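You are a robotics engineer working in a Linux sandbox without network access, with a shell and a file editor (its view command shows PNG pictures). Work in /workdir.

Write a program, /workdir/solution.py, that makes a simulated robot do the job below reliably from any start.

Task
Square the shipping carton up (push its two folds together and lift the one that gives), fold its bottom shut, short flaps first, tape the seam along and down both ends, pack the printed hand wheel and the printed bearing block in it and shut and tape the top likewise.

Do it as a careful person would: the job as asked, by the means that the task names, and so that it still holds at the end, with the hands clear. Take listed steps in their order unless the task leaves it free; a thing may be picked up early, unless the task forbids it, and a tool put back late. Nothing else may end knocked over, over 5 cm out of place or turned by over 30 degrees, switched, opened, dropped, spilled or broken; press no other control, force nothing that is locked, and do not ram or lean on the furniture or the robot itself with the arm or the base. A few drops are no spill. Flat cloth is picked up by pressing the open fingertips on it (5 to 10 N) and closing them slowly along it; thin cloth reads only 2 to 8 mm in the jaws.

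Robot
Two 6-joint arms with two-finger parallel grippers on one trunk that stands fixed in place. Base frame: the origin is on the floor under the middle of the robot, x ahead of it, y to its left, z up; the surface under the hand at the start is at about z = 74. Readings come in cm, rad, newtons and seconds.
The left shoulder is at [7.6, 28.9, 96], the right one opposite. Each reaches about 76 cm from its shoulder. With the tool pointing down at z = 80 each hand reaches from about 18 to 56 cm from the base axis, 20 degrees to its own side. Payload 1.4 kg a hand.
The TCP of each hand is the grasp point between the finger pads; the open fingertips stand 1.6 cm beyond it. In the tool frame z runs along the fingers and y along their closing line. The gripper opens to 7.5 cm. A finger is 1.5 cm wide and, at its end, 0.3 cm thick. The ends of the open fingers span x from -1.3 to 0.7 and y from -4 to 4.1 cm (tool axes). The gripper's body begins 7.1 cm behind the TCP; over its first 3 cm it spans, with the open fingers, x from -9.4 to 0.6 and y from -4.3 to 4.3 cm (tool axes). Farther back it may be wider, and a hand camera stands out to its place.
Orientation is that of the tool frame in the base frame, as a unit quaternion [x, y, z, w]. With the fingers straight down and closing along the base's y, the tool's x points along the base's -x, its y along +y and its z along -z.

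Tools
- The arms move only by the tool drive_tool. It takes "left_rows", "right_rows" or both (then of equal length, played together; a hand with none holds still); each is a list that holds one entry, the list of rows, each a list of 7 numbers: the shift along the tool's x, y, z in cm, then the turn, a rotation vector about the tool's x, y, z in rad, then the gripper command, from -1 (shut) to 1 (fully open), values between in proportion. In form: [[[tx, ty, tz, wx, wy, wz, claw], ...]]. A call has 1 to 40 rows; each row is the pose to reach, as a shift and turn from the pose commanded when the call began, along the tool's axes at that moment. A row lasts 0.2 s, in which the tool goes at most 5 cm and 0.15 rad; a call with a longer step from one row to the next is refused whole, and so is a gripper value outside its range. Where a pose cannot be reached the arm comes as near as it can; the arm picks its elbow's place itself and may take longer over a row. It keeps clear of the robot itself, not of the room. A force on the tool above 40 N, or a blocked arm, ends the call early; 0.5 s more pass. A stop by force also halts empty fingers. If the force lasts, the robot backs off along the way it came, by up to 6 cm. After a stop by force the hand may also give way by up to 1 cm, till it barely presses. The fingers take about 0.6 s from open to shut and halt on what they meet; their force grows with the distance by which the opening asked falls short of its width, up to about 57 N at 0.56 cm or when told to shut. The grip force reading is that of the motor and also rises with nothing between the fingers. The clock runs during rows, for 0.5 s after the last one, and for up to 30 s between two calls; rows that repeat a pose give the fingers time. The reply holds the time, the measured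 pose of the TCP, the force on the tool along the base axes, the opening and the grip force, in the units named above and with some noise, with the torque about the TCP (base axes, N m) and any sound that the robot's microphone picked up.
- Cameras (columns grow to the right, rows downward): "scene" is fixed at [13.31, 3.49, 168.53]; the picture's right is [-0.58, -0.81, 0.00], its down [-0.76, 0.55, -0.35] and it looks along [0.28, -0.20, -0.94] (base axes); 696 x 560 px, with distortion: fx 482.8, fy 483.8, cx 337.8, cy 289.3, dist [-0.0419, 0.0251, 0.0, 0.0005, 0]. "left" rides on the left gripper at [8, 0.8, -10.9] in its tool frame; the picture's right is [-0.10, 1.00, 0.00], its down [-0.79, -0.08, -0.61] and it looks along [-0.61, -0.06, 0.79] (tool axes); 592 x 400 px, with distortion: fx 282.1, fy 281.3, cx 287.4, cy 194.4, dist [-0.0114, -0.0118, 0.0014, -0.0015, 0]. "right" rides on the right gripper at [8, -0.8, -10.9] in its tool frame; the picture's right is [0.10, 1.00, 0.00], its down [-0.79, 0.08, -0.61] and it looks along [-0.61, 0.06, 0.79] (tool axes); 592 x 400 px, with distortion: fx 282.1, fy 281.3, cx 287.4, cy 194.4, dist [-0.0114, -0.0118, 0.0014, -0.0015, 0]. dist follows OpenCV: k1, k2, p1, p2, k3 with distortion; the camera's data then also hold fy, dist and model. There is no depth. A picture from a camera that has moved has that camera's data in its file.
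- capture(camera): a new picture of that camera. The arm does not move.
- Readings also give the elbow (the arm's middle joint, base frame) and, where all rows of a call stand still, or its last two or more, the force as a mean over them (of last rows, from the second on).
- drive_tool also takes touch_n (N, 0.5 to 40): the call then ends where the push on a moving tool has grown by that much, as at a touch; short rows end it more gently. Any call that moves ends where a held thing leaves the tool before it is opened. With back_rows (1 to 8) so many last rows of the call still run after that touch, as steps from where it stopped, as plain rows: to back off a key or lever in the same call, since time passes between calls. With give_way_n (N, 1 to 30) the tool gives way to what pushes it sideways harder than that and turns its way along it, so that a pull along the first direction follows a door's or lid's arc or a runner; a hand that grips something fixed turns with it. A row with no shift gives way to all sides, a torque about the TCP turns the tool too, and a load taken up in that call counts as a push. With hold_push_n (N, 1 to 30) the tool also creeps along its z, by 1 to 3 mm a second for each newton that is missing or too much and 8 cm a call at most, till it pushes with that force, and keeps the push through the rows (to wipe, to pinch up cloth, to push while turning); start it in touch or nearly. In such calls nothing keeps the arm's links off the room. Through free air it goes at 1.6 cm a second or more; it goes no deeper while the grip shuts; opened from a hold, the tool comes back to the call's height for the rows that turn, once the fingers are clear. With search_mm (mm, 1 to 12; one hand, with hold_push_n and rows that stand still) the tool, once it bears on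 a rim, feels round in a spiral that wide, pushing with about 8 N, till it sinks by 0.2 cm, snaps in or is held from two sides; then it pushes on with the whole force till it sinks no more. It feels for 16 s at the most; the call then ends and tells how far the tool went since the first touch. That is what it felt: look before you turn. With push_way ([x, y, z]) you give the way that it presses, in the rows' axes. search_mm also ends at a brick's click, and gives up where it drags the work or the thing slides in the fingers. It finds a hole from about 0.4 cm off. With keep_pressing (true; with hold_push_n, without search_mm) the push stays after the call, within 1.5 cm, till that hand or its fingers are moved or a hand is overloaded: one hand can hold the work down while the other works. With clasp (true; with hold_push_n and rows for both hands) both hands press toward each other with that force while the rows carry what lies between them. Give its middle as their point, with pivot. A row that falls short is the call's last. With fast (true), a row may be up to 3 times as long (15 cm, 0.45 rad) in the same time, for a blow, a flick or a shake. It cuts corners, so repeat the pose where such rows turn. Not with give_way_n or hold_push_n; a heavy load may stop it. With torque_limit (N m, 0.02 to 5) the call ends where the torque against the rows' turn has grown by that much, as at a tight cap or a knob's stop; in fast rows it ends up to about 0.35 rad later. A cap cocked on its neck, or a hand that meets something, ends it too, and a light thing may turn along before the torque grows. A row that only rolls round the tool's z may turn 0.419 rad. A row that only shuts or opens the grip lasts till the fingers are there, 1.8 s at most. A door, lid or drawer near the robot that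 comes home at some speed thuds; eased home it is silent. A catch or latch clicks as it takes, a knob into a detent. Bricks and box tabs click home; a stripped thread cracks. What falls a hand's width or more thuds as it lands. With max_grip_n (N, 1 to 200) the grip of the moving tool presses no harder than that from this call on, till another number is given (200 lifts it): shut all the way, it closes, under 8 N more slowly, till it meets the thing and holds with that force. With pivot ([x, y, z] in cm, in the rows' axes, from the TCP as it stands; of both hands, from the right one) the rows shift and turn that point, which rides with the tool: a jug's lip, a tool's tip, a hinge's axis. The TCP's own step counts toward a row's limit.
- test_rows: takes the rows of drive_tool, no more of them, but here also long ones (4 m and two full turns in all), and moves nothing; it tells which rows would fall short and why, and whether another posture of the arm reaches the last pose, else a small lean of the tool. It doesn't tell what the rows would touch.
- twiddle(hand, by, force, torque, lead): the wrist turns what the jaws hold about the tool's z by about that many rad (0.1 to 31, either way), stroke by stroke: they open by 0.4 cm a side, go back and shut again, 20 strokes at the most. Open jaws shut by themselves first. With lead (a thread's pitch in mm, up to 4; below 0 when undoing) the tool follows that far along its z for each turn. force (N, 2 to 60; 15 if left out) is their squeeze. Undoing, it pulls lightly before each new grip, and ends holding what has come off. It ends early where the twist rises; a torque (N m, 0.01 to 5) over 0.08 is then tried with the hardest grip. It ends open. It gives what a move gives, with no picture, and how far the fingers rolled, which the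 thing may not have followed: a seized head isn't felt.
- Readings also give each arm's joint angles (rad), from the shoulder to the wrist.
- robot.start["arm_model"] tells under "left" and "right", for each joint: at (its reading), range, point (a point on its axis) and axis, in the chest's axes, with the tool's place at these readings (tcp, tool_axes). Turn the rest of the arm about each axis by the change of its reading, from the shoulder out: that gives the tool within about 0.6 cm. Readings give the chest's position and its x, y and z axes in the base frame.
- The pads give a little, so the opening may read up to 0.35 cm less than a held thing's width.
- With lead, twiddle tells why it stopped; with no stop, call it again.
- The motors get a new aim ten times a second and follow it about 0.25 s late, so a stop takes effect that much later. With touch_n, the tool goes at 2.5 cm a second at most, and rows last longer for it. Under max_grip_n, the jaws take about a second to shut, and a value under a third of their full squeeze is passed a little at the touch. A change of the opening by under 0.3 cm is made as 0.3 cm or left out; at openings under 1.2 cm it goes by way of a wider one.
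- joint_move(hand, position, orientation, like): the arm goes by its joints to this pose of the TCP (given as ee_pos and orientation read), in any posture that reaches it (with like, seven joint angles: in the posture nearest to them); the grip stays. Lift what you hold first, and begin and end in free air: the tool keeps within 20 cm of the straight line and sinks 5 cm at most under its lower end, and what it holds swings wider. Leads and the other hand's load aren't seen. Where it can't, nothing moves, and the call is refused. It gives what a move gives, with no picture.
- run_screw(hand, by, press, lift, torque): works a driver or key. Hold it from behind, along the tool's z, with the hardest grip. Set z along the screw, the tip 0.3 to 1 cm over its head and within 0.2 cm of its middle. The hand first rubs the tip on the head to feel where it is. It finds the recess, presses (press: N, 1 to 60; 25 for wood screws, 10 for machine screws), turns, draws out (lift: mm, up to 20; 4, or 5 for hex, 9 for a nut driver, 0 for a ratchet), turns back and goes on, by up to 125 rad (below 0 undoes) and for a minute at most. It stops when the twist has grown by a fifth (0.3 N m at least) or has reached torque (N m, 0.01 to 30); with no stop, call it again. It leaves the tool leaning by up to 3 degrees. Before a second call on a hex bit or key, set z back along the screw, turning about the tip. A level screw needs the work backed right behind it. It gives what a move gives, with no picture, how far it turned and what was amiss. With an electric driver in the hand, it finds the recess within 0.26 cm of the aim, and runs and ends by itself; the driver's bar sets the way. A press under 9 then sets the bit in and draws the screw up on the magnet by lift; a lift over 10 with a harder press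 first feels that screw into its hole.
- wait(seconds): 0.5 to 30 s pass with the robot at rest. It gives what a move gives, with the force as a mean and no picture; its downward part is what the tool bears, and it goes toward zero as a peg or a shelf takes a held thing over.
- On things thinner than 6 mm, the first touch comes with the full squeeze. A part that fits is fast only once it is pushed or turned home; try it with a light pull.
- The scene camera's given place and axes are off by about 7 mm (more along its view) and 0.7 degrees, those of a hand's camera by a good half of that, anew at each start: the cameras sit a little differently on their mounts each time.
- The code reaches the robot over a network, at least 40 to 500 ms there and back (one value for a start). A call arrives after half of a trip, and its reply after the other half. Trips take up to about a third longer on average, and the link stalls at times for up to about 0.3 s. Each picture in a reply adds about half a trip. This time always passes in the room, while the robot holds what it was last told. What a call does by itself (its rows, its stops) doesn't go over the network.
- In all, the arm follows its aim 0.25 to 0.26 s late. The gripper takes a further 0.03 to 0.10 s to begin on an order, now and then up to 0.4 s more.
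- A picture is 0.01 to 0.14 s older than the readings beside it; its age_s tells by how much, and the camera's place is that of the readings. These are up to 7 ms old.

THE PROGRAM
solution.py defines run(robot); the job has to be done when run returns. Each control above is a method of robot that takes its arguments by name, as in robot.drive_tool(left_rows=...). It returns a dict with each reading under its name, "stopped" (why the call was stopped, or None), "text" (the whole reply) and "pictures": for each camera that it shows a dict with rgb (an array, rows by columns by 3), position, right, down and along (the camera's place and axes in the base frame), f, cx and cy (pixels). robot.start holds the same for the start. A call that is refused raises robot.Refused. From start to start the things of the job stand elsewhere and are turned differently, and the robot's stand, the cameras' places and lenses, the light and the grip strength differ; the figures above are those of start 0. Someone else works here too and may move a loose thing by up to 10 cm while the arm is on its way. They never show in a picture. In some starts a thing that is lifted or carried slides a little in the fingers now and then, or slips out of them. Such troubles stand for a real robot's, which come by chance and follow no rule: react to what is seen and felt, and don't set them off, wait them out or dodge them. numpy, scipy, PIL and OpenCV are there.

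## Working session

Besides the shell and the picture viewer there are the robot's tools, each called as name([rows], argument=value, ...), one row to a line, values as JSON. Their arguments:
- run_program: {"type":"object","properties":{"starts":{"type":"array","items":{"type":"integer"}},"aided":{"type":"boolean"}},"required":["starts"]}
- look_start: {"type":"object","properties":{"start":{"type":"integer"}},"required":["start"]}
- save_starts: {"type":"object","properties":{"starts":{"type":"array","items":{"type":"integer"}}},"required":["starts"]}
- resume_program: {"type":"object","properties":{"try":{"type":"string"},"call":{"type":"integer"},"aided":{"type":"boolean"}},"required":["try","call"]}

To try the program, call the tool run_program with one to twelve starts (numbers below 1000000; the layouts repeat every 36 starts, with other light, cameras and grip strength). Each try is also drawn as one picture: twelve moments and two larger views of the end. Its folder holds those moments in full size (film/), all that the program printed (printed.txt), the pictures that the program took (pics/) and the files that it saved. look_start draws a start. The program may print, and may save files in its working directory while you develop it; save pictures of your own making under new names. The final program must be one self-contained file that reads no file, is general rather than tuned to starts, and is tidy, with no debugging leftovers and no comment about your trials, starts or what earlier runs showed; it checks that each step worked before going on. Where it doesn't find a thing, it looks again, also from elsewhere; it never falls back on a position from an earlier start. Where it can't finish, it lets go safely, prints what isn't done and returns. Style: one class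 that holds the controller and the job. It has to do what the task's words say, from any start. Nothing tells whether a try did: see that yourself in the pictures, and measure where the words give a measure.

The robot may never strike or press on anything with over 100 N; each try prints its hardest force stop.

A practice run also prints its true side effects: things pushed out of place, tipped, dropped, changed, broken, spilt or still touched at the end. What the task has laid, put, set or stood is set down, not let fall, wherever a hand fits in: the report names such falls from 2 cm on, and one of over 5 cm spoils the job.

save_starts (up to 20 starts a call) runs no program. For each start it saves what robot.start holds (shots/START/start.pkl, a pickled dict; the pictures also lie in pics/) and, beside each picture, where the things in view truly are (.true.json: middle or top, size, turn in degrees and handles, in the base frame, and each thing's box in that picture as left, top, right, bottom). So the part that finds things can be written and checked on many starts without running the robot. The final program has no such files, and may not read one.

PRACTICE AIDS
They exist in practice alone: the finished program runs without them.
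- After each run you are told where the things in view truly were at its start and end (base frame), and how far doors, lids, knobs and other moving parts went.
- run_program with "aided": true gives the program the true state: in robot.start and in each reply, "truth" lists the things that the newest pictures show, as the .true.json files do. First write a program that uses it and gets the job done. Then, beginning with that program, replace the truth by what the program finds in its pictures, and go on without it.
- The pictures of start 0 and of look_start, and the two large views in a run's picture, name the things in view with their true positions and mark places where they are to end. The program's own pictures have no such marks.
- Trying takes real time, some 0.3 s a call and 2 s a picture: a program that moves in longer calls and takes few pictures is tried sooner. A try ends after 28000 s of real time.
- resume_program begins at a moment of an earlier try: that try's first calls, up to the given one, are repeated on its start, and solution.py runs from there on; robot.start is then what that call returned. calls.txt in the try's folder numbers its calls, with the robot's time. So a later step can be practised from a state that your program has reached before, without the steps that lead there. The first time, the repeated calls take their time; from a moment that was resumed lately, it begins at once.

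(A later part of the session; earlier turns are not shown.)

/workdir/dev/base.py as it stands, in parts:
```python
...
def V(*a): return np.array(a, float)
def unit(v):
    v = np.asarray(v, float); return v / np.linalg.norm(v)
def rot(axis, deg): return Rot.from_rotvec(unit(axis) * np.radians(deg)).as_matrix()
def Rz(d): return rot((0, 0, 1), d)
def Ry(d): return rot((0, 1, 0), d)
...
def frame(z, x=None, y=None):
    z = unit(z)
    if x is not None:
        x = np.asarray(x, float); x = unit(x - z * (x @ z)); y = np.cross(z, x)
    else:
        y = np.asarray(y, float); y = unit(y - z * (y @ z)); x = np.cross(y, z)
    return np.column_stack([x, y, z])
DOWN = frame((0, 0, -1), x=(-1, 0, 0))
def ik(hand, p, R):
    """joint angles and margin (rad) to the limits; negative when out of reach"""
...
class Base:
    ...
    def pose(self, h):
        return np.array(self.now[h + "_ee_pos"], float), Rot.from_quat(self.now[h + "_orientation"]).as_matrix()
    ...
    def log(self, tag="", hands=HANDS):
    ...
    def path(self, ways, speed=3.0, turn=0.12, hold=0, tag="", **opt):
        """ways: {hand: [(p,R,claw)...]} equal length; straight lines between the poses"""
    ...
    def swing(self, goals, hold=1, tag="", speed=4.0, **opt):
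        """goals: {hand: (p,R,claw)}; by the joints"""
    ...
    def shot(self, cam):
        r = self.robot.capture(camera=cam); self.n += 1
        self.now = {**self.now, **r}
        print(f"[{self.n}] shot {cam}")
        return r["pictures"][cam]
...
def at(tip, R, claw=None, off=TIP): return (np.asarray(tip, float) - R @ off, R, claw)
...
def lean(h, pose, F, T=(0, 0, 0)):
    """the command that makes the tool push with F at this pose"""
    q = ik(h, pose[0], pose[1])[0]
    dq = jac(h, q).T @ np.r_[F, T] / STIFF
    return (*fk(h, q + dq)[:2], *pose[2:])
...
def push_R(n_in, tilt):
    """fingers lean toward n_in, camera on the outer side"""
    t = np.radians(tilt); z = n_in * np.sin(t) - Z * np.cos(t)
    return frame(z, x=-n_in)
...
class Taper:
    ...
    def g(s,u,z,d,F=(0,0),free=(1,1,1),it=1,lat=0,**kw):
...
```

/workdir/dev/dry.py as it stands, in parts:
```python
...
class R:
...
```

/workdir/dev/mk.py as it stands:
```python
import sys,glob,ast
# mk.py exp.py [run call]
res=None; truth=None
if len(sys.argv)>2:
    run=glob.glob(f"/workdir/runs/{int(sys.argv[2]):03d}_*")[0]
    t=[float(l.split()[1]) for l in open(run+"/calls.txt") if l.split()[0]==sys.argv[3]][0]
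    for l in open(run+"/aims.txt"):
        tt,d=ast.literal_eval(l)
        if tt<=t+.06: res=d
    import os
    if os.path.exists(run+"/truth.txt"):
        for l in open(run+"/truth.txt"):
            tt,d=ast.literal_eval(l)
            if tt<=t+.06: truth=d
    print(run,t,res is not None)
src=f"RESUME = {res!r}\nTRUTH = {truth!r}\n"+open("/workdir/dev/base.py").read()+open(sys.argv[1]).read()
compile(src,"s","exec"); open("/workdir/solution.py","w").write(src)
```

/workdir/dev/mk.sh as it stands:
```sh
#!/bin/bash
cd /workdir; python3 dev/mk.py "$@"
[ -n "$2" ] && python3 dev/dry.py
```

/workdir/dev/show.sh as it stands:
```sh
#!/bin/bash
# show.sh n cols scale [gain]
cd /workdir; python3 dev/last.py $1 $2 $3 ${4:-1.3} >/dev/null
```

resume_program(try="029_start27", call=90, aided=true)

```text
start 27: the program ran to its end; ended at 348 s after 48 calls; force stops 0; side effects: tape gun is still touched; picture: runs/038_start27/film.png
truly, at the start (base frame, cm): shipping carton middle [43.2, -5.5, 74.2], turned -90.0 degrees; printed hand wheel middle [33.0, 9.2, 75.5], turned 38.0 degrees; shipping carton inside top [39.0, -5.5, 81.8], turned -90.0 degrees; printed bearing block middle [57.3, 16.7, 75.7], turned 49.0 degrees; shipping carton back bottom flap middle [34.6, -20.5, 75.1], turned to 0.0 degrees (shut 90.0, open 0.0); shipping carton front bottom flap middle [34.6, -5.5, 74.2], turned to 0.0 degrees (shut 90.0, open 0.0); shipping carton left bottom flap middle [35.0, -2.5, 74.8], turned to 0.0 degrees (shut 90.0, open 0.0); shipping carton back wall middle [43.2, -20.5, 75.1], turned to 178.0 degrees (shut 90.0, open 0.0); shipping carton left wall middle [43.2, -2.5, 74.8], turned to 2.0 degrees (shut 90.0, open 0.0);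 shipping carton back top flap middle [51.8, -20.5, 75.1], turned to 0.0 degrees (shut 90.0, open 0.0); shipping carton front top flap middle [51.8, -5.5, 74.2], turned to 0.0 degrees (shut 90.0, open 0.0); shipping carton left top flap middle [51.4, -2.5, 74.8], turned to 0.0 degrees (shut 90.0, open 0.0); red tape gun middle [46.6, -44.1, 76.9], turned 10.0 degrees
truly, at the end (base frame, cm): shipping carton middle [46.0, -1.9, 86.4], turned 168.0 degrees; printed hand wheel middle [33.0, 9.2, 75.5], turned 38.0 degrees; shipping carton inside top [44.4, -9.4, 90.6], turned 168.0 degrees; printed bearing block middle [57.3, 16.7, 75.7], turned 49.0 degrees; red tape gun middle [34.4, -7.7, 107.4], turned -9.0 degrees; shipping carton right bottom flap middle [37.3, -8.0, 90.8], turned to 90.0 degrees (shut 90.0, open 0.0); shipping carton front bottom flap middle [45.2, -5.6, 91.2], turned to 89.9 degrees (shut 90.0, open 0.0); shipping carton right wall middle [33.6, -7.1, 86.4], turned to 87.4 degrees (shut 90.0, open 0.0); shipping carton back bottom flap middle [42.9, -13.0, 91.2], turned to 90.3 degrees (shut 90.0, open 0.0); shipping carton left bottom flap middle [50.8, -10.6, 90.8], turned to 90.0 degrees (shut 90.0, open 0.0); shipping carton right top flap middle [33.6, -7.0, 78.2], turned to 0.0 degrees (shut 90.0, open 0.0); shipping carton front top flap middle [46.0, -1.9, 77.8], turned to 0.8 degrees (shut 90.0, open 0.0); shipping carton back wall middle [42.1, -16.7, 86.4], turned to 92.6 degrees (shut 90.0, open 0.0); shipping carton left wall middle [54.5, -11.6, 86.4], turned to 87.4 degrees (shut 90.0, open 0.0)
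truly, parts that move: shipping carton back bottom flap turns from 90 (shut) to 0 (open) degrees: 0 at the start, 0 to 90.3 on the way, 90.3 at the end; shipping carton front bottom flap turns from 90 (shut) to 0 (open) degrees: 0 at the start, 0 to 89.9 on the way, 89.9 at the end; shipping carton left bottom flap turns from 90 (shut) to 0 (open) degrees: 0 at the start, 0 to 90 on the way, 90 at the end; shipping carton back wall turns from 90 (shut) to 0 (open) degrees: 178 at the start, 92.6 to 178 on the way, 92.6 at the end; shipping carton left wall turns from 90 (shut) to 0 (open) degrees: 2 at the start, 2 to 87.4 on the way, 87.4 at the end; shipping carton back top flap turns from 90 (shut) to 0 (open) degrees: 0 at the start, 0 to 0 on the way, 0 at the end; shipping carton front top flap turns from 90 (shut) to 0 (open) degrees: 0 at the start, -0.3 to 1.3 on the way, 0.8 at the end; shipping carton left top flap turns from 90 (shut) to 0 (open) degrees: 0 at the start, 0 to 0 on the way, 0 at the end
d tape gun@[42.7, -12.0, 107.6] y-7.0 t91
R [-1.   2.6  1.3] 70 (-1, -6) read [-0.77  2.74  1.37] d 70.0 true~ [-0.78  2.72  1.18] corr [ 0.63  0.27 -0.1 ]
[40]  t=340.2 
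    r p=[ 37.85 -10.39 113.29] e=[0.52 0.1  1.1 ] er=[ 0.2 -4.7  0.8] F=[ 2.1 -0.4  3.5] w=2.18 g=58.6
      truth: C@[46.0, -1.9, 86.4] y168.0 t90 rW=87 bW=93 lW=87 r_b=90 f_b=90 b_b=90 l_b=90 r_t=0 f_t=1 red tape gun@[41.6, -11.6, 107.6] y-8.0 t91
R [-2.   2.6  1.3] 70 (-1, -6) read [-1.87  2.58  1.38] d 70.0 true~ [-1.91  2.57  1.18] corr [ 0.46  0.18 -0.1 ]
[41]  t=341.4 
    r p=[ 36.76 -10.22 113.34] e=[0.5  0.06 1.16] er=[ 0.2 -4.7  0.8] F=[ 1.8 -0.5  4.7] w=2.18 g=57.9
      truth: C@[46.0, -1.9, 86.4] y168.0 t90 rW=87 bW=93 lW=87 r_b=90 f_b=90 b_b=90 l_b=90 r_t=0 f_t=1 red tape gun@[40.5, -11.5, 107.6] y-8.0 t91
R [-3.   2.6  1.3] 70 (-1, -6) read [-2.98  2.64  1.43] d 70.0 true~ [-3.    2.7   1.18] corr [ 0.37  0.19 -0.1 ]
[42] shot scene
[43]  t=343.9 
    r p=[ 32.97  -6.65 112.82] e=[-0.09 -0.14 -0.42] er=[-0.5  1.4 -0.2] F=[1.8 0.3 1.8] w=2.18 g=58.0 heard: snap, rip
      truth: C@[46.0, -1.9, 86.4] y168.0 t90 rW=87 bW=93 r_b=90 f_b=90 b_b=90 l_b=90 r_t=0 f_t=1 red tape gun@[37.6, -8.1, 107.4] y-9.0 t90
R [-4.   0.   1.5] 60 (-1, -1.5) read [-3.74 -0.34  1.98] d 60.0 true~ [-3.8  -0.24  1.24] corr [ 0.36  0.16 -0.1 ] heard: snap, rip
[44]  t=345.1 
    r p=[ 31.77  -6.54 112.85] e=[-0.09 -0.05 -0.41] er=[-0.7  1.3 -0.2] F=[ 2.1 -0.7 -0.7] w=2.18 g=58.5
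      truth: C@[46.0, -1.9, 86.4] y168.0 t90 rW=87 bW=93 r_b=90 f_b=90 b_b=90 l_b=90 r_t=0 f_t=1 red tape gun@[36.4, -7.9, 107.4] y-9.0 t90
R [-5.   0.   1.5] 60 (-1, -1.5) read [-4.9  -0.16  2.03] d 60.0 true~ [-4.98 -0.15  1.24] corr [ 0.18  0.4  -0.1 ]
[45]  t=346.3 
    r p=[ 30.65  -6.39 112.86] e=[-0.14 -0.01 -0.42] er=[-0.8  1.2 -0. ] F=[ 1.8  0.1 -0.6] w=2.18 g=57.5
      truth: C@[46.0, -1.9, 86.4] y168.0 t90 rW=87 bW=93 r_b=90 f_b=90 b_b=90 l_b=90 r_t=0 f_t=1 red tape gun@[35.3, -7.8, 107.4] y-9.0 t90
R [-6.   0.   1.5] 60 (-1, -1.5) read [-5.97 -0.11  2.06] d 59.0 true~ [-6.04 -0.04  1.25] corr [ 0.1   0.52 -0.1 ]
[46]  t=347.5 
    r p=[ 29.69  -6.26 112.84] e=[-0.09 -0.03 -0.47] er=[-0.6  1.1 -0.4] F=[ 1.9 -0.5  0.5] w=2.18 g=58.0
      truth: C@[46.0, -1.9, 86.4] y168.0 t90 rW=87 bW=93 r_b=90 f_b=90 b_b=90 l_b=90 r_t=0 f_t=1 red tape gun@[34.4, -7.7, 107.4] y-9.0 t90
R [-7.   0.   1.5] 60 (-1, -1.5) read [-6.91 -0.08  2.05] d 59.0 true~ [-6.92 -0.01  1.26] corr [ 0.08  0.59 -0.1 ]
[47] shot scene
[48] shot left
```

```bash
cd /workdir; grep "^R \|STOP\|Error" runs/038*/printed.txt | cut -c1-190; dev/show.sh 5 3 1.0 1.3
```

```text
R [14.   0.  -5.5] 90 (0, 0) read [14.16 -0.14 -5.59] d 90.0 true~ [14.2  -0.05 -5.78] corr [0. 0. 0.]
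R [12.1  0.  -5.5] 90 (-1.5, 0) read [12.37  0.07 -5.38] d 89.0 true~ [12.56  0.24 -5.53] corr [-0.11  0.1   0.06]
R [12.1  0.  -5.5] 90 (-3, 1) read [12.28 -0.1  -5.31] d 89.0 true~ [12.54  0.09 -5.43] corr [-0.11  0.05 -0.02]
R [12.1  0.  -4.5] 90 (-3, 1) read [12.21 -0.11 -4.41] d 89.0 true~ [12.55  0.08 -4.53] corr [-0.11  0.12 -0.15]
R [12.1  0.  -3.5] 90 (-3, 1) read [12.24 -0.02 -3.48] d 89.0 true~ [12.56  0.19 -3.63] corr [-0.11  0.19 -0.21]
R [12.1  0.  -2.5] 90 (-3, 1) read [12.23  0.07 -2.57] d 89.0 true~ [12.51  0.31 -2.64] corr [-0.11  0.2  -0.22]
R [12.1  0.  -1.5] 90 (-3, 1) read [12.19  0.01 -1.42] d 89.0 true~ [12.5   0.21 -1.44] corr [-0.11  0.16 -0.18]
R [12.1  0.  -0.7] 90 (-3, 1) read [12.19 -0.01 -0.7 ] d 89.0 true~ [12.49  0.22 -0.84] corr [-0.11  0.15 -0.23]
R [12.6  0.  -0.7] 90 (0, 0) read [12.78  0.12 -0.69] d 89.0 true~ [12.84  0.2  -0.82] corr [-0.11  0.15 -0.24]
R [12.6  0.   2.5] 88 (0, 1) read [12.73 -0.26  2.46] d 87.0 true~ [12.82 -0.15  2.2 ] corr [-0.24  0.07 -0.25]
R [10.2  0.   2.5] 86 (-1, 0) read [8.52 0.16 2.28] d 88.0 true~ [8.64 0.32 2.09] corr [-0.33  0.25 -0.21]
R [10.2  0.   2.5] 86 (-1, 0) read [9.71 0.05 2.56] d 88.0 true~ [9.67 0.04 2.46] corr [ 0.85  0.14 -0.06]
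R [10.2  0.   2.5] 86 (-1, 0) read [10.05 -0.07  2.49] d 88.0 true~ [10.05 -0.05  2.37] corr [ 1.19  0.1  -0.1 ]
R [10.2  0.   1.3] 85 (-1, -3) read [9.79 0.18 1.06] d 88.0 true~ [9.8  0.17 0.99] corr [ 1.29  0.15 -0.1 ] heard: rip
R [10.   0.   1.3] 85 (-1, -6) read [9.66 0.05 0.96] d 88.0 true~ [9.74 0.14 1.01] corr [ 1.58  0.03 -0.1 ]
R [9.  0.  1.3] 85 (-1, -6) read [9.41 0.05 0.99] d 88.0 true~ [9.53 0.19 0.95] corr [ 1.82 -0.01 -0.1 ] heard: rip
R [8.  0.  1.3] 85 (-1, -6) read [8.32 0.02 1.  ] d 87.0 true~ [8.39 0.16 1.02] corr [ 1.53 -0.04 -0.1 ]
R [7.  0.  1.3] 85 (-1, -6) read [ 7.19 -0.    1.04] d 87.0 true~ [7.25 0.09 0.99] corr [ 1.31 -0.05 -0.1 ] heard: rip
R [6.  0.  1.3] 85 (-1, -6) read [5.77 0.03 1.03] d 88.0 true~ [5.83 0.09 1.05] corr [ 1.17 -0.05 -0.1 ] heard: rip
R [5.  0.  1.3] 85 (-1, -6) read [5.04 0.05 1.04] d 87.0 true~ [5.09 0.14 1.03] corr [ 1.34 -0.07 -0.1 ]
R [4.  0.  1.3] 85 (-1, -6) read [4.05 0.02 1.06] d 87.0 true~ [4.1  0.15 1.02] corr [ 1.31 -0.1  -0.1 ] heard: rip
R [3.  1.5 1.3] 75 (-1, -6) read [2.82 1.12 1.2 ] d 77.0 true~ [2.8  1.14 1.08] corr [ 1.27 -0.11 -0.1 ]
R [2.  1.5 1.3] 75 (-1, -6) read [2.4  1.42 1.24] d 76.0 true~ [2.39 1.41 1.16] corr [ 1.4   0.15 -0.1 ]
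R [1.  1.5 1.3] 75 (-1, -6) read [1.57 1.53 1.25] d 76.0 true~ [1.6  1.61 1.14] corr [ 1.12  0.21 -0.1 ]
R [0.  2.6 1.3] 70 (-1, -6) read [0.14 2.47 1.35] d 71.0 true~ [0.02 2.4  1.18] corr [ 0.72  0.19 -0.1 ]
R [-1.   2.6  1.3] 70 (-1, -6) read [-0.77  2.74  1.37] d 70.0 true~ [-0.78  2.72  1.18] corr [ 0.63  0.27 -0.1 ]
R [-2.   2.6  1.3] 70 (-1, -6) read [-1.87  2.58  1.38] d 70.0 true~ [-1.91  2.57  1.18] corr [ 0.46  0.18 -0.1 ]
R [-3.   2.6  1.3] 70 (-1, -6) read [-2.98  2.64  1.43] d 70.0 true~ [-3.    2.7   1.18] corr [ 0.37  0.19 -0.1 ]
R [-4.   0.   1.5] 60 (-1, -1.5) read [-3.74 -0.34  1.98] d 60.0 true~ [-3.8  -0.24  1.24] corr [ 0.36  0.16 -0.1 ] heard: snap, rip
R [-5.   0.   1.5] 60 (-1, -1.5) read [-4.9  -0.16  2.03] d 60.0 true~ [-4.98 -0.15  1.24] corr [ 0.18  0.4  -0.1 ]
R [-6.   0.   1.5] 60 (-1, -1.5) read [-5.97 -0.11  2.06] d 59.0 true~ [-6.04 -0.04  1.25] corr [ 0.1   0.52 -0.1 ]
R [-7.   0.   1.5] 60 (-1, -1.5) read [-6.91 -0.08  2.05] d 59.0 true~ [-6.92 -0.01  1.26] corr [ 0.08  0.59 -0.1 ]
```

View /tmp/a.png

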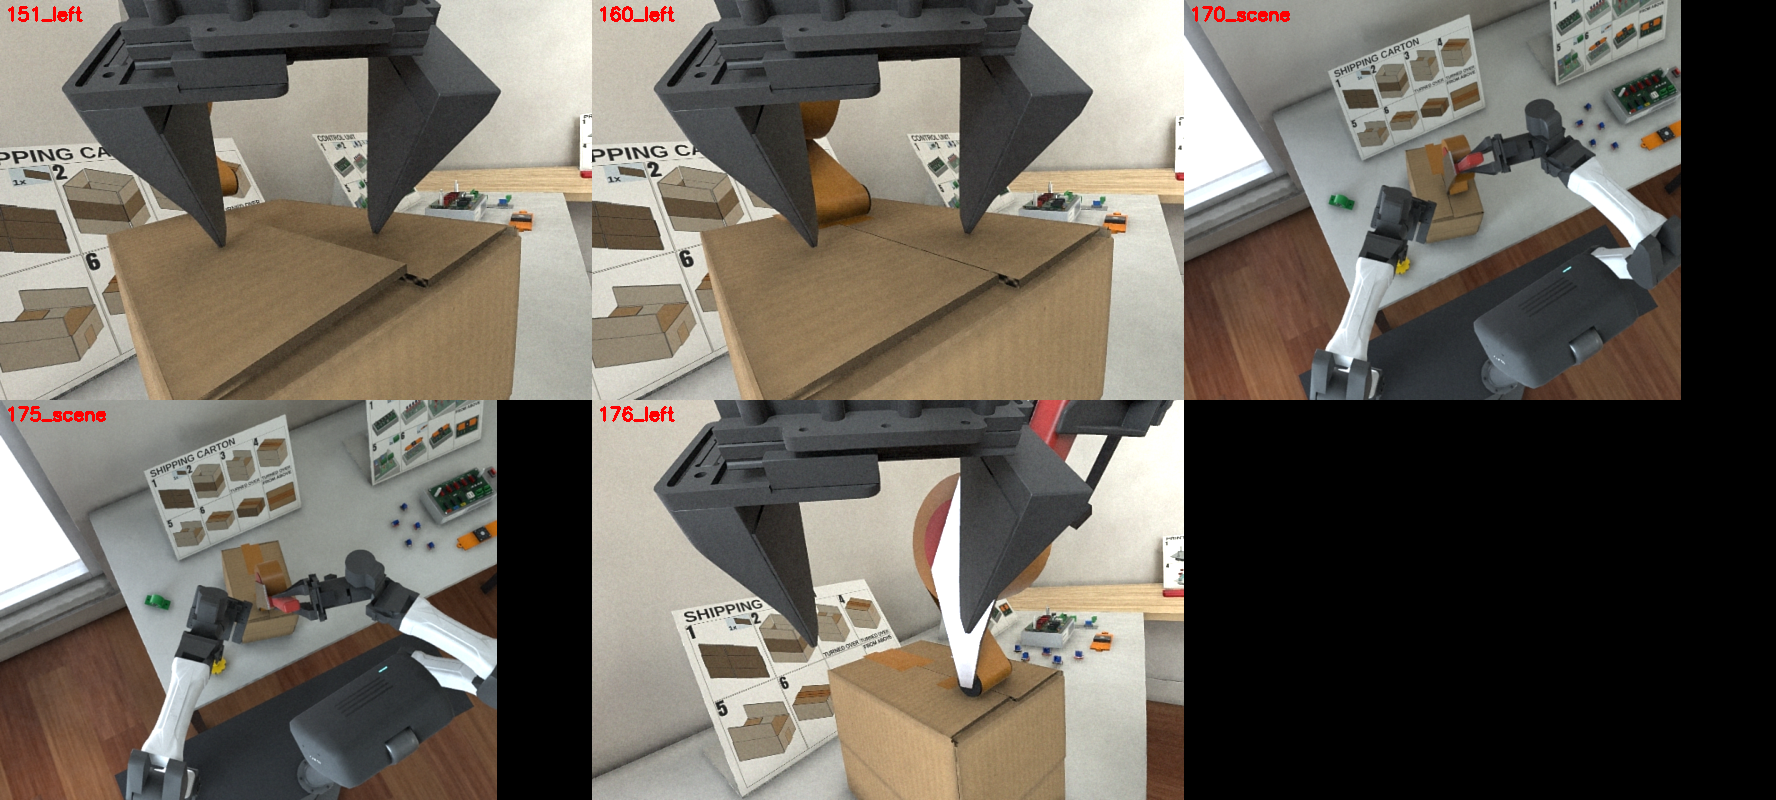

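```bash
cd /workdir; sed -n 1,75p runs/038*/printed.txt | cut -c1-200 | grep -v "^R " | tail -42
```

```text
      truth: C@[46.0, -1.8, 86.4] y168.0 t90 rW=87 bW=93 lW=87 r_b=90 f_b=86 b_b=90 l_b=90 r_t=0 f_t=1 red tape gun@[42.6, -43.2, 87.8] y60.0 t3
[9]  t=296.1 
    r p=[ 49.83 -22.47 116.05] e=[-0.36 -0.3  -1.28] er=[-0.8  5.  -1.7] F=[-3.1  3.6 -6.4] w=2.18 g=58.3
      truth: C@[46.0, -1.8, 86.4] y168.0 t90 rW=87 bW=93 lW=87 r_b=90 f_b=87 b_b=90 l_b=90 r_t=0 f_t=1 red tape gun@[54.3, -23.9, 111.3] y-8.0 t91
[10]  t=299.5 
    r p=[ 61.96 -12.61 107.33] e=[-0.06 -0.09 -0.91] er=[-0.9  2.7 -1.4] F=[-3.5  0.2 -5.4] w=2.18 g=58.2
      truth: C@[46.0, -1.9, 86.4] y168.0 t90 rW=87 bW=93 lW=87 r_b=90 f_b=87 b_b=90 l_b=90 r_t=0 f_t=1 red tape gun@[63.7, -13.3, 100.7] y126.0 t91
[11]  t=300.7 
    r p=[ 61.02 -12.45 106.48] e=[-0.04 -0.14 -1.25] er=[-1.   3.1 -1.2] F=[ 5.9 -0.6 -3.4] w=2.18 g=57.7
      truth: C@[46.0, -1.9, 86.4] y168.0 t90 rW=87 bW=93 lW=87 r_b=90 f_b=87 b_b=90 l_b=90 r_t=0 f_t=1 red tape gun@[62.8, -13.4, 99.8] y137.0 t91
[12]  t=302.5 
    r p=[ 59.03 -12.22 106.72] e=[ 0.86 -0.42 -0.77] er=[-2.1 -1.8 -2. ] F=[ 1.4 -0.6 -5.4] w=2.18 g=58.1
      truth: C@[46.0, -1.9, 86.4] y168.0 t90 rW=87 bW=93 lW=87 r_b=90 f_b=87 b_b=90 l_b=90 r_t=0 f_t=1 red tape gun@[61.0, -13.3, 100.1] y122.0 t91
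[13]  t=303.7 
    r p=[ 58.96 -12.12 106.79] e=[ 1.76 -0.6  -0.61] er=[-3.1 -6.  -3.2] F=[ 0.3 -0.7 -7.1] w=2.18 g=58.1
      truth: C@[46.0, -1.9, 86.4] y168.0 t90 rW=87 bW=93 lW=87 r_b=90 f_b=87 b_b=90 l_b=90 r_t=0 f_t=1 red tape gun@[61.0, -13.2, 100.2] y112.0 t91
[14]  t=304.9 
    r p=[ 58.88 -12.11 107.69] e=[ 1.71 -0.53 -0.58] er=[-3.1 -6.1 -3.1] F=[-0.5  0.9 -5.4] w=2.18 g=58.1
      truth: C@[46.0, -1.9, 86.4] y168.0 t90 rW=87 bW=93 lW=87 r_b=90 f_b=87 b_b=90 l_b=90 r_t=0 f_t=1 red tape gun@[61.0, -13.2, 101.1] y107.0 t91
[15]  t=306.1 
    r p=[ 58.91 -12.19 108.62] e=[ 1.76 -0.53 -0.6 ] er=[-3.1 -6.  -3.2] F=[ 0.5  0.1 -4.2] w=2.18 g=57.9
      truth: C@[46.0, -1.9, 86.4] y168.0 t90 rW=87 bW=93 lW=87 r_b=90 f_b=87 b_b=90 l_b=90 r_t=0 f_t=1 red tape gun@[61.0, -13.3, 102.0] y111.0 t91
[16]  t=307.2 
    r p=[ 58.84 -12.26 109.54] e=[ 1.71 -0.59 -0.67] er=[-3.1 -6.1 -3. ] F=[-1.1 -0.3 -6.9] w=2.18 g=57.8
      truth: C@[46.0, -1.9, 86.4] y168.0 t90 rW=87 bW=93 lW=87 r_b=90 f_b=87 b_b=90 l_b=90 r_t=0 f_t=1 red tape gun@[60.9, -13.4, 103.0] y106.0 t91
[17]  t=308.4 
    r p=[ 58.8  -12.21 110.69] e=[ 1.67 -0.59 -0.57] er=[-3.1 -6.2 -3. ] F=[-5.8 -0.4 -7.7] w=2.18 g=58.1
      truth: C@[46.0, -1.9, 86.4] y168.0 t90 rW=87 bW=93 lW=87 r_b=90 f_b=87 b_b=90 l_b=90 r_t=0 f_t=1 red tape gun@[60.9, -13.3, 104.2] y102.0 t91
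[18]  t=309.6 
    r p=[ 58.82 -12.18 111.41] e=[ 1.69 -0.56 -0.6 ] er=[-3.1 -6.1 -3. ] F=[-1.  -0.8 -4.9] w=2.18 g=57.8
      truth: C@[46.0, -1.9, 86.4] y168.0 t90 rW=87 bW=93 lW=87 r_b=90 f_b=87 b_b=90 l_b=90 r_t=0 f_t=1 red tape gun@[60.9, -13.3, 104.8] y103.0 t91
[19]  t=311.2 
    r p=[ 59.46 -12.32 111.41] e=[-0.05 -0.17 -0.87] er=[-1.2  2.7 -1.3] F=[-7.4  0.2 -8.3] w=2.18 g=58.4
      truth: C@[46.0, -1.9, 86.4] y168.0 t90 rW=87 bW=93 lW=87 r_b=90 f_b=87 b_b=90 l_b=90 r_t=0 f_t=1 red tape gun@[61.3, -13.3, 104.8] y129.0 t91
[20]  t=313.1 
    r p=[ 58.67 -12.03 114.65] e=[ 0.02 -0.19 -1.16] er=[-0.8  3.  -1.4] F=[ 4.2 -0.3 -1.5] w=2.18 g=57.8
      truth: C@[46.0, -1.9, 86.4] y168.0 t90 rW=87 bW=93 lW=87 r_b=90 f_b=87 b_b=90 l_b=90 r_t=0 f_t=1 red tape gun@[60.8, -13.0, 108.0] y58.0 t92
[21]  t=315.1 
    r p=[ 54.88 -11.45 114.43] e=[-0.11 -0.17 -1.05] er=[-0.9  3.1 -1.2] F=[-0.2 -0.9 -4.9] w=2.18 g=58.1
      truth: C@[46.0, -1.9, 86.4] y168.0 t90 rW=87 bW=93 lW=87 r_b=90 f_b=87 b_b=90 l_b=90 r_t=0 f_t=1 red tape gun@[56.9, -12.5, 107.8] y95.0 t91
[22]  t=316.3 
    r p=[ 55.97 -11.52 114.72] e=[-0.18 -0.11 -0.92] er=[-1.2  2.8 -1.4] F=[-3.2  0.3 -6.2] w=2.18 g=57.8
```

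```bash
cd /workdir; cat > dev/e20.py <<'EOF'
def run(robot):
    b = Base(robot); b.log("start")
    if b.now["right_width"]<1: return
    c=V(44.05,-9.3,91.3); az=-12; e=Rz(az)@V(1,0,0); n=np.cross(e,Z)
    T=Taper(b,c,az); g=T.g; T.corr[:]=(0.1,.5,0)
    g(-7,1.5,60,(1,-8),(1,1,0))
    for u in (-5,-3,-1): g(u,1.5,60,(1,-8),(1,1,0))
    g(-1,3,65,(0,0)); g(4.5,3,70,(0,0),it=2); g(4.5,1.3,70,(0,-8),(1,1,0))
    for u,l in ((2.7,1.0),(.9,-1.0),(-.9,-1.3),(-2.7,-.7),(-4.5,0)): g(u,1.3,65,(-1,-8),(1,1,0),lat=l,it=2)
    b.shot("scene")
    s=c+5*e; a=az-65
    def pp(z,F):
        off=V(0.6,0,1.6); R=push_R(Rz(a)@V(1,0,0),48); pose=at(s+z*Z,R,.6,off)
        return lean("left",pose,-1.25*F*Z,np.cross(R@off/100,-1.25*F*Z))
    b.swing({"left":pp(5,0)})
    b.path({"left":[pp(.3,0),pp(0,12)]},speed=1,hold=1)
    for u,d in ((-6.3,55),(-8.1,48),(-9.9,42)): g(u,1.6,d,(-1,-7),(1,1,0))
    g(-10.5,2.2,38,(-1,-3),free=(1,1,0),it=2)
    g(-11.5,2.2,36,(-1,0),free=(1,1,0),it=2)
    g(-13.5,1.8,35,(-1,0),it=3)
    g(-13.5,-.7,35,(0,-1),it=3)
    for F in (1,2,3,4): g(-12.0,-.7,35,(F,-1),free=(0,1,1))
    for z in (-1.7,-2.7,-3.7,-4.7): g(-12.0,z,35,(5,-2),free=(0,1,1))
    g(-12.0,-7,35,(2,-2),free=(0,1,1))
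    for d in (42,50,58,66,74): g(-12.3,-7.5,d,(0,-2),free=(0,1,1))
    for u,z in ((-15,-7),(-15,-3),(-15,0),(-15,2),(-15,4),(-15,6)): g(u,z,60,(0,0))
    b.path({"left":[pp(3,0),(pp(3,0)[0]+V(-6,14,5),None,None)]},speed=1.5); b.shot("scene"); b.shot("left")
EOF
tail -1 runs/038*/calls.txt; dev/mk.sh dev/e20.py 38 138
```

```text
138 347.7 s capture
/workdir/runs/038_start27 347.7 True
DRY FAIL SystemError('!! out of reach right  -0.068 (array([18.23, -2.17, 97.21]), array([ 1.39, -0.48,  3.12, -1.01,  1.77, -0.99]))') @ g(-12.0,-7,35,(2,-2),free=(0,1,1)) | if not b.path({"right":[gun_cmd(s.c+s.B@(t+s.corr),gun_R(s.az,d),s.grip,s.phi,F[
```

```bash
cd /workdir; sed -i 's/g(-12.0,-7,35,(2,-2)/g(-12.0,-6.5,40,(2,-1)/; s/for d in (42,50/for d in (45,50/' dev/e20.py; dev/mk.sh dev/e20.py 38 138
```

```text
/workdir/runs/038_start27 347.7 True
dry ok
```

resume_program(try="038_start27", call=138, aided=true)

```text
start 27: the program crashed; ended at 403 s after 34 calls; force stops 1, the hardest at 40 N; side effects: post carton front bottom is still touched; tape gun is still touched; picture: runs/039_start27/film.png
truly, at the start (base frame, cm): shipping carton middle [43.2, -5.5, 74.2], turned -90.0 degrees; printed hand wheel middle [33.0, 9.2, 75.5], turned 38.0 degrees; shipping carton inside top [39.0, -5.5, 81.8], turned -90.0 degrees; printed bearing block middle [57.3, 16.7, 75.7], turned 49.0 degrees; shipping carton back bottom flap middle [34.6, -20.5, 75.1], turned to 0.0 degrees (shut 90.0, open 0.0); shipping carton front bottom flap middle [34.6, -5.5, 74.2], turned to 0.0 degrees (shut 90.0, open 0.0); shipping carton left bottom flap middle [35.0, -2.5, 74.8], turned to 0.0 degrees (shut 90.0, open 0.0); shipping carton back wall middle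 [43.2, -20.5, 75.1], turned to 178.0 degrees (shut 90.0, open 0.0); shipping carton left wall middle [43.2, -2.5, 74.8], turned to 2.0 degrees (shut 90.0, open 0.0); shipping carton back top flap middle [51.8, -20.5, 75.1], turned to 0.0 degrees (shut 90.0, open 0.0); shipping carton front top flap middle [51.8, -5.5, 74.2], turned to 0.0 degrees (shut 90.0, open 0.0); shipping carton left top flap middle [51.4, -2.5, 74.8], turned to 0.0 degrees (shut 90.0, open 0.0); red tape gun middle [46.6, -44.1, 76.9], turned 10.0 degrees
truly, at the end (base frame, cm): shipping carton middle [48.5, -5.4, 86.4], turned 144.0 degrees; printed hand wheel middle [33.0, 9.2, 75.5], turned 38.0 degrees; shipping carton inside top [44.0, -11.6, 90.6], turned 144.0 degrees; printed bearing block middle [57.3, 16.7, 75.7], turned 49.0 degrees; shipping carton front bottom flap middle [46.3, -8.5, 91.2], turned to 90.3 degrees (shut 90.0, open 0.0); shipping carton left bottom flap middle [49.4, -15.3, 90.8], turned to 90.0 degrees (shut 90.0, open 0.0); shipping carton back bottom flap middle [41.2, -14.4, 91.2], turned to 90.3 degrees (shut 90.0, open 0.0); red tape gun middle [22.6, -7.5, 98.6], turned -44.0 degrees; shipping carton right bottom flap middle [38.1, -7.5, 90.8], turned to 90.2 degrees (shut 90.0, open 0.0); shipping carton back wall middle [39.0, -17.5, 86.4], turned to 92.6 degrees (shut 90.0, open 0.0); shipping carton right wall middle [35.1, -5.2, 86.4], turned to 87.4 degrees (shut 90.0, open 0.0); shipping carton front top flap middle [48.3, -5.8, 77.8], turned to 6.9 degrees (shut 90.0, open 0.0); shipping carton right top flap middle [35.1, -5.2, 78.1], turned to 0.0 degrees (shut 90.0, open 0.0); carton leaflet middle [76.6, -15.0, 87.3], turned -90.0 degrees
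truly, parts that move: shipping carton back bottom flap turns from 90 (shut) to 0 (open) degrees: 0 at the start, 0 to 90.3 on the way, 90.3 at the end; shipping carton front bottom flap turns from 90 (shut) to 0 (open) degrees: 0 at the start, 0 to 90.3 on the way, 90.3 at the end; shipping carton left bottom flap turns from 90 (shut) to 0 (open) degrees: 0 at the start, 0 to 90 on the way, 90 at the end; shipping carton back wall turns from 90 (shut) to 0 (open) degrees: 178 at the start, 92.6 to 178 on the way, 92.6 at the end; shipping carton left wall turns from 90 (shut) to 0 (open) degrees: 2 at the start, 2 to 2 on the way, 2 at the end; shipping carton back top flap turns from 90 (shut) to 0 (open) degrees: 0 at the start, 0 to 0 on the way, 0 at the end; shipping carton front top flap turns from 90 (shut) to 0 (open) degrees: 0 at the start, -0.3 to 8 on the way, 6.9 at the end; shipping carton left top flap turns from 90 (shut) to 0 (open) degrees: 0 at the start, 0 to 0 on the way, 0 at the end
 [-4.    1.64 -1.47]
[31]  t=400.0 
    r p=[ 16.8   -3.7  102.48] e=[ 2.37  0.24 -2.04] er=[-0.5 -7.3  1. ] F=[-1.2 -0.8 -3.6] w=2.18 g=58.1 stops so far: 1, the hardest at 40 N
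      truth: C@[48.6, -5.4, 86.4] y144.0 t90 bW=93 rW=87 f_b=90 l_b=90 b_b=90 r_b=90 f_t=7 r_t=0 red tape gun@[21.7, -8.1, 100.5] y-41.0 t80
R [-12.    0.   -0.7] 35 (3, -1) read [-10.31   0.5   -0.24] d 24.0 true~ [-11.28   3.18  -1.21] corr [-4.    1.24 -1.77]
[32]  t=401.0 
    r p=[ 17.18  -3.52 102.18] e=[ 2.41  0.27 -1.98] er=[-0.6 -7.3  1. ] F=[ 0.  -0.6 -3.7] w=2.18 g=57.6 stops so far: 1, the hardest at 40 N
      truth: C@[48.6, -5.4, 86.4] y144.0 t90 bW=93 rW=87 f_b=90 l_b=90 b_b=90 r_b=90 f_t=7 r_t=0 red tape gun@[22.1, -8.0, 100.3] y-42.0 t80
R [-12.    0.   -0.7] 35 (4, -1) read [-9.78  0.63 -0.21] d 23.0 true~ [-10.72   3.26  -1.21] corr [-4.    0.89 -2.09]
[33]  t=402.4 
    r p=[ 17.66  -3.24 100.61] e=[ 2.59  0.33 -1.8 ] er=[-0.6 -7.5  1. ] F=[-1.5 -1.  -3.2] w=2.18 g=58.2 stops so far: 1, the hardest at 40 N
      truth: C@[48.5, -5.4, 86.4] y144.0 t90 bW=93 rW=87 f_b=90 l_b=90 b_b=90 r_b=90 f_t=7 r_t=0 red tape gun@[22.4, -7.8, 98.9] y-43.0 t79
R [-12.    0.   -1.7] 35 (5, -2) read [-9.28  0.71 -1.6 ] d 23.0 true~ [-10.37   3.34  -2.5 ] corr [-4.    0.45 -2.44]
[34]  t=403.4 
    r p=[ 17.8   -2.85 100.33] e=[ 2.63  0.22 -1.02] er=[-0.6 -7.4  0.9] F=[-0.1 -0.8 -2. ] w=2.18 g=58.3 right hand out of reach, approached as far as the arm can: row 2 (row 2: joint 3 at its end (1 is at the shoulder); short by 0.8 cm and 0.0 rad) stops so far: 1, the hardest at 40 N
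      truth: C@[48.5, -5.4, 86.4] y144.0 t90 bW=93 rW=87 f_b=90 l_b=90 b_b=90 r_b=90 f_t=7 r_t=0 red tape gun@[22.6, -7.5, 98.6] y-44.0 t79
Traceback (most recent call last):
  File "solution.py", line 285, in run
    for z in (-1.7,-2.7,-3.7,-4.7): g(-12.0,z,35,(5,-2),free=(0,1,1))
                                    ~^^^^^^^^^^^^^^^^^^^^^^^^^^^^^^^^
  File "solution.py", line 254, in g
    if not b.path({"right":[gun_cmd(s.c+s.B@(t+s.corr),gun_R(s.az,d),s.grip,s.phi,F[0]*s.e+F[1]*Z)]},**{"hold":1,"speed":.7,**kw}): raise SystemError
                                                                                                                                    ^^^^^^^^^^^^^^^^^
SystemError
```

```bash
cd /workdir; grep "^R \|STOP\|Error\|truth" runs/039*/printed.txt | sed 's/ *truth: \(C@[^]]*] y[-0-9]*\).*/\1/' | uniq | cut -c1-190; dev/show.sh 3 3 1.2 1.3
```

```text
C@[46.0, -1.9, 86.4] y168
R [-7.   0.   1.5] 60 (1, -8) read [-6.75  0.42  1.85] d 59.0 true~ [-6.9   0.25  1.26] corr [0.1 0.5 0. ] heard: rip
C@[46.0, -1.9, 86.4] y168
R [-5.   0.   1.5] 60 (1, -8) read [-4.82  0.14  1.84] d 59.0 true~ [-4.94  0.02  1.27] corr [-0.08  0.2   0.  ] heard: rip
C@[46.0, -1.9, 86.4] y168
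R [-3.   0.   1.5] 60 (1, -8) read [-2.88  0.14  1.8 ] d 59.0 true~ [-3.06 -0.07  1.27] corr [-0.21  0.11  0.  ] heard: rip
C@[46.0, -1.9, 86.4] y168
R [-1.   0.   1.5] 60 (1, -8) read [-0.99  0.12  1.78] d 59.0 true~ [-1.21 -0.02  1.27] corr [-0.29  0.01  0.  ] heard: rip
C@[46.0, -1.9, 86.4] y168
R [-1.  0.  3.] 65 (0, 0) read [-0.93 -0.18  3.33] d 64.0 true~ [-1.18 -0.26  2.57] corr [-0.3  -0.07  0.  ]
C@[46.0, -1.9, 86.4] y168
R [4.5 0.  3. ] 70 (0, 0) read [ 4.44 -0.1   3.05] d 69.0 true~ [ 4.17 -0.19  2.48] corr [-0.35  0.05 -0.23]
C@[46.0, -1.8, 86.4] y168
R [4.5 0.  1.3] 70 (0, -8) read [ 4.04 -0.25  1.4 ] d 70.0 true~ [ 3.89 -0.3   1.28] corr [-0.3   0.12 -0.27] heard: rip
C@[46.0, -1.9, 86.4] y168
R [2.7 1.  1.3] 65 (-1, -8) read [2.77 0.82 1.52] d 64.0 true~ [2.78 0.79 1.26] corr [ 0.02  0.29 -0.27]
C@[46.0, -1.9, 86.4] y168
R [ 0.9 -1.   1.3] 65 (-1, -8) read [ 1.52 -0.73  1.59] d 63.0 true~ [ 1.56 -0.7   1.29] corr [-0.03  0.42 -0.27] heard: rip
C@[46.0, -1.9, 86.4] y168
R [ 0.9 -1.   1.3] 65 (-1, -8) read [ 1.14 -1.    1.59] d 63.0 true~ [ 1.25 -0.9   1.29] corr [-0.46  0.23 -0.27]
C@[46.0, -1.9, 86.4] y168
R [-0.9 -1.3  1.3] 65 (-1, -8) read [-0.94 -1.37  1.61] d 63.0 true~ [-0.8  -1.32  1.29] corr [-0.63  0.23 -0.27] heard: rip
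C@[46.0, -1.9, 86.4] y168
R [-2.7 -0.7  1.3] 65 (-1, -8) read [-2.77 -0.8   1.64] d 63.0 true~ [-2.65 -0.76  1.29] corr [-0.6   0.27 -0.27] heard: rip
C@[46.0, -1.9, 86.4] y168
R [-4.5  0.   1.3] 65 (-1, -8) read [-4.62 -0.04  1.67] d 63.0 true~ [-4.53  0.02  1.29] corr [-0.56  0.34 -0.27] heard: rip
[15]  t=371.7 STOP stopped in row 4 (left hand): the force on the tool passed its limit at 40 N (the readings are from after the 
C@[46.0, -1.9, 86.4] y168
C@[48.1, -6.1, 86.4] y144
C@[48.2, -5.9, 86.4] y144
R [-6.3  0.   1.6] 55 (-1, -7) read [-7.5   1.94 -1.58] d 58.0 true~ [-8.12  4.67 -1.54] corr [-0.47  0.37 -0.27]
C@[48.3, -5.7, 86.4] y144
R [-8.1  0.   1.6] 48 (-1, -7) read [-7.23  1.3  -2.03] d 49.0 true~ [-7.94  4.16 -2.07] corr [ 0.37 -0.99 -0.27]
C@[48.4, -5.6, 86.4] y144
R [-9.9  0.   1.6] 42 (-1, -7) read [-8.62  0.7  -2.7 ] d 42.0 true~ [-9.3   3.64 -2.93] corr [-0.24 -1.9  -0.27]
C@[48.6, -5.3, 86.3] y144
R [-10.5   0.    2.2] 38 (-1, -3) read [-9.41 -3.39  1.65] d 33.0 true~ [-10.16  -0.45   0.89] corr [-1.13 -2.39 -0.27]
C@[48.6, -5.3, 86.3] y144
R [-10.5   0.    2.2] 38 (-1, -3) read [-10.23  -1.6    1.95] d 33.0 true~ [-11.01   1.27   1.13] corr [-1.9  -0.01 -0.27]
C@[48.6, -5.3, 86.3] y144
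R [-11.5   0.    2.2] 36 (-1, 0) read [-10.64  -1.33   4.18] d 28.0 true~ [-11.46   1.47   3.14] corr [-2.08  1.11 -0.27]
C@[48.6, -5.3, 86.3] y144
R [-11.5   0.    2.2] 36 (-1, 0) read [-11.21  -0.59   4.03] d 28.0 true~ [-11.92   2.15   2.94] corr [-2.69  2.04 -0.27]
C@[48.6, -5.3, 86.3] y144
R [-13.5   0.    1.8] 35 (-1, 0) read [-13.39   0.08   2.99] d 27.0 true~ [-14.13   2.86   2.04] corr [-2.89  2.45 -0.27]
C@[48.6, -5.4, 86.3] y144
R [-13.5   0.    1.8] 35 (-1, 0) read [-13.22  -0.02   2.25] d 27.0 true~ [-14.07   2.68   1.34] corr [-2.96  2.39 -1.1 ]
C@[48.6, -5.4, 86.3] y144
R [-13.5   0.    1.8] 35 (-1, 0) read [-13.41  -0.01   1.82] d 27.0 true~ [-14.05   2.78   0.84] corr [-3.16  2.41 -1.41]
C@[48.6, -5.4, 86.4] y144
R [-13.5   0.   -0.7] 35 (0, -1) read [-12.59   0.47  -0.95] d 27.0 true~ [-13.42   3.24  -1.81] corr [-3.22  2.42 -1.42]
C@[48.6, -5.4, 86.4] y144
R [-13.5   0.   -0.7] 35 (0, -1) read [-13.28   0.12  -0.96] d 27.0 true~ [-14.     2.88  -1.81] corr [-3.86  2.09 -1.25]
C@[48.6, -5.4, 86.4] y144
R [-12.    0.   -0.7] 35 (1, -1) read [-11.51   0.54  -0.12] d 26.0 true~ [-12.37   3.29  -1.08] corr [-4.    2.01 -1.06]
C@[48.6, -5.4, 86.4] y144
R [-12.    0.   -0.7] 35 (2, -1) read [-10.92   0.56  -0.27] d 25.0 true~ [-11.77   3.36  -1.27] corr [-4.    1.64 -1.47]
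C@[48.6, -5.4, 86.4] y144
R [-12.    0.   -0.7] 35 (3, -1) read [-10.31   0.5   -0.24] d 24.0 true~ [-11.28   3.18  -1.21] corr [-4.    1.24 -1.77]
C@[48.6, -5.4, 86.4] y144
R [-12.    0.   -0.7] 35 (4, -1) read [-9.78  0.63 -0.21] d 23.0 true~ [-10.72   3.26  -1.21] corr [-4.    0.89 -2.09]
C@[48.5, -5.4, 86.4] y144
R [-12.    0.   -1.7] 35 (5, -2) read [-9.28  0.71 -1.6 ] d 23.0 true~ [-10.37   3.34  -2.5 ] corr [-4.    0.45 -2.44]
C@[48.5, -5.4, 86.4] y144
    if not b.path({"right":[gun_cmd(s.c+s.B@(t+s.corr),gun_R(s.az,d),s.grip,s.phi,F[0]*s.e+F[1]*Z)]},**{"hold":1,"speed":.7,**kw}): raise SystemError
SystemError
```

View /tmp/a.png

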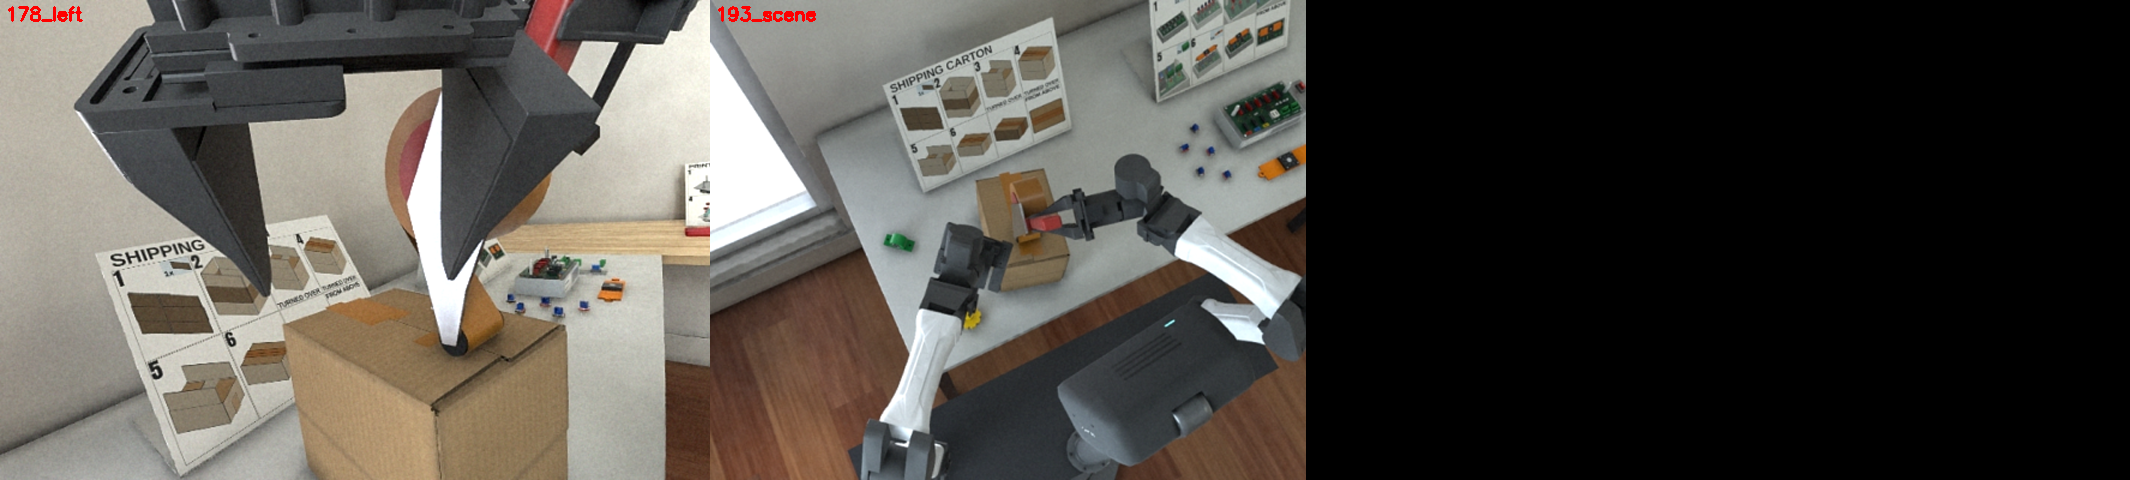

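```bash
cd /workdir; cat > dev/e21.py <<'EOF'
def run(robot):
    b = Base(robot)
    pic=robot.start["pictures"]["scene"]; eye=np.array(pic["position"])
    b.swing({"left":(V(10,-2,0)+V(20,62,104),Ry(-50)@DOWN,1)})
    p=V(42,0,98); v=unit(p-eye)
    out=[]
    for name,claw in (("side",-1),("front",1),("front",-1),("back",0)):
        best=[]
        for a in range(0,360,15):
            z=rot(v,a)@unit(np.cross(v,Z))
            for R in ([frame(z,y=v),frame(z,y=-v)] if name=="side" else [frame(z,x=-v)] if name=="front" else [frame(z,x=v)]):
                pp=p+R@V(0,0,8); best.append((ik("right",pp,R)[1],a,pp,R))
        m,a,pp,R=max(best,key=lambda t:t[0]); print(name,m,pp)
        if m<0.05: continue
        b.swing({"right":(pp,R,claw)},hold=4); pic=b.shot("scene"); out.append((name,claw,pic,b.pose("right")))
    pickle.dump(out,open("hand.pkl","wb"))
EOF
dev/mk.sh dev/e21.py
```

```text
(no output)
```

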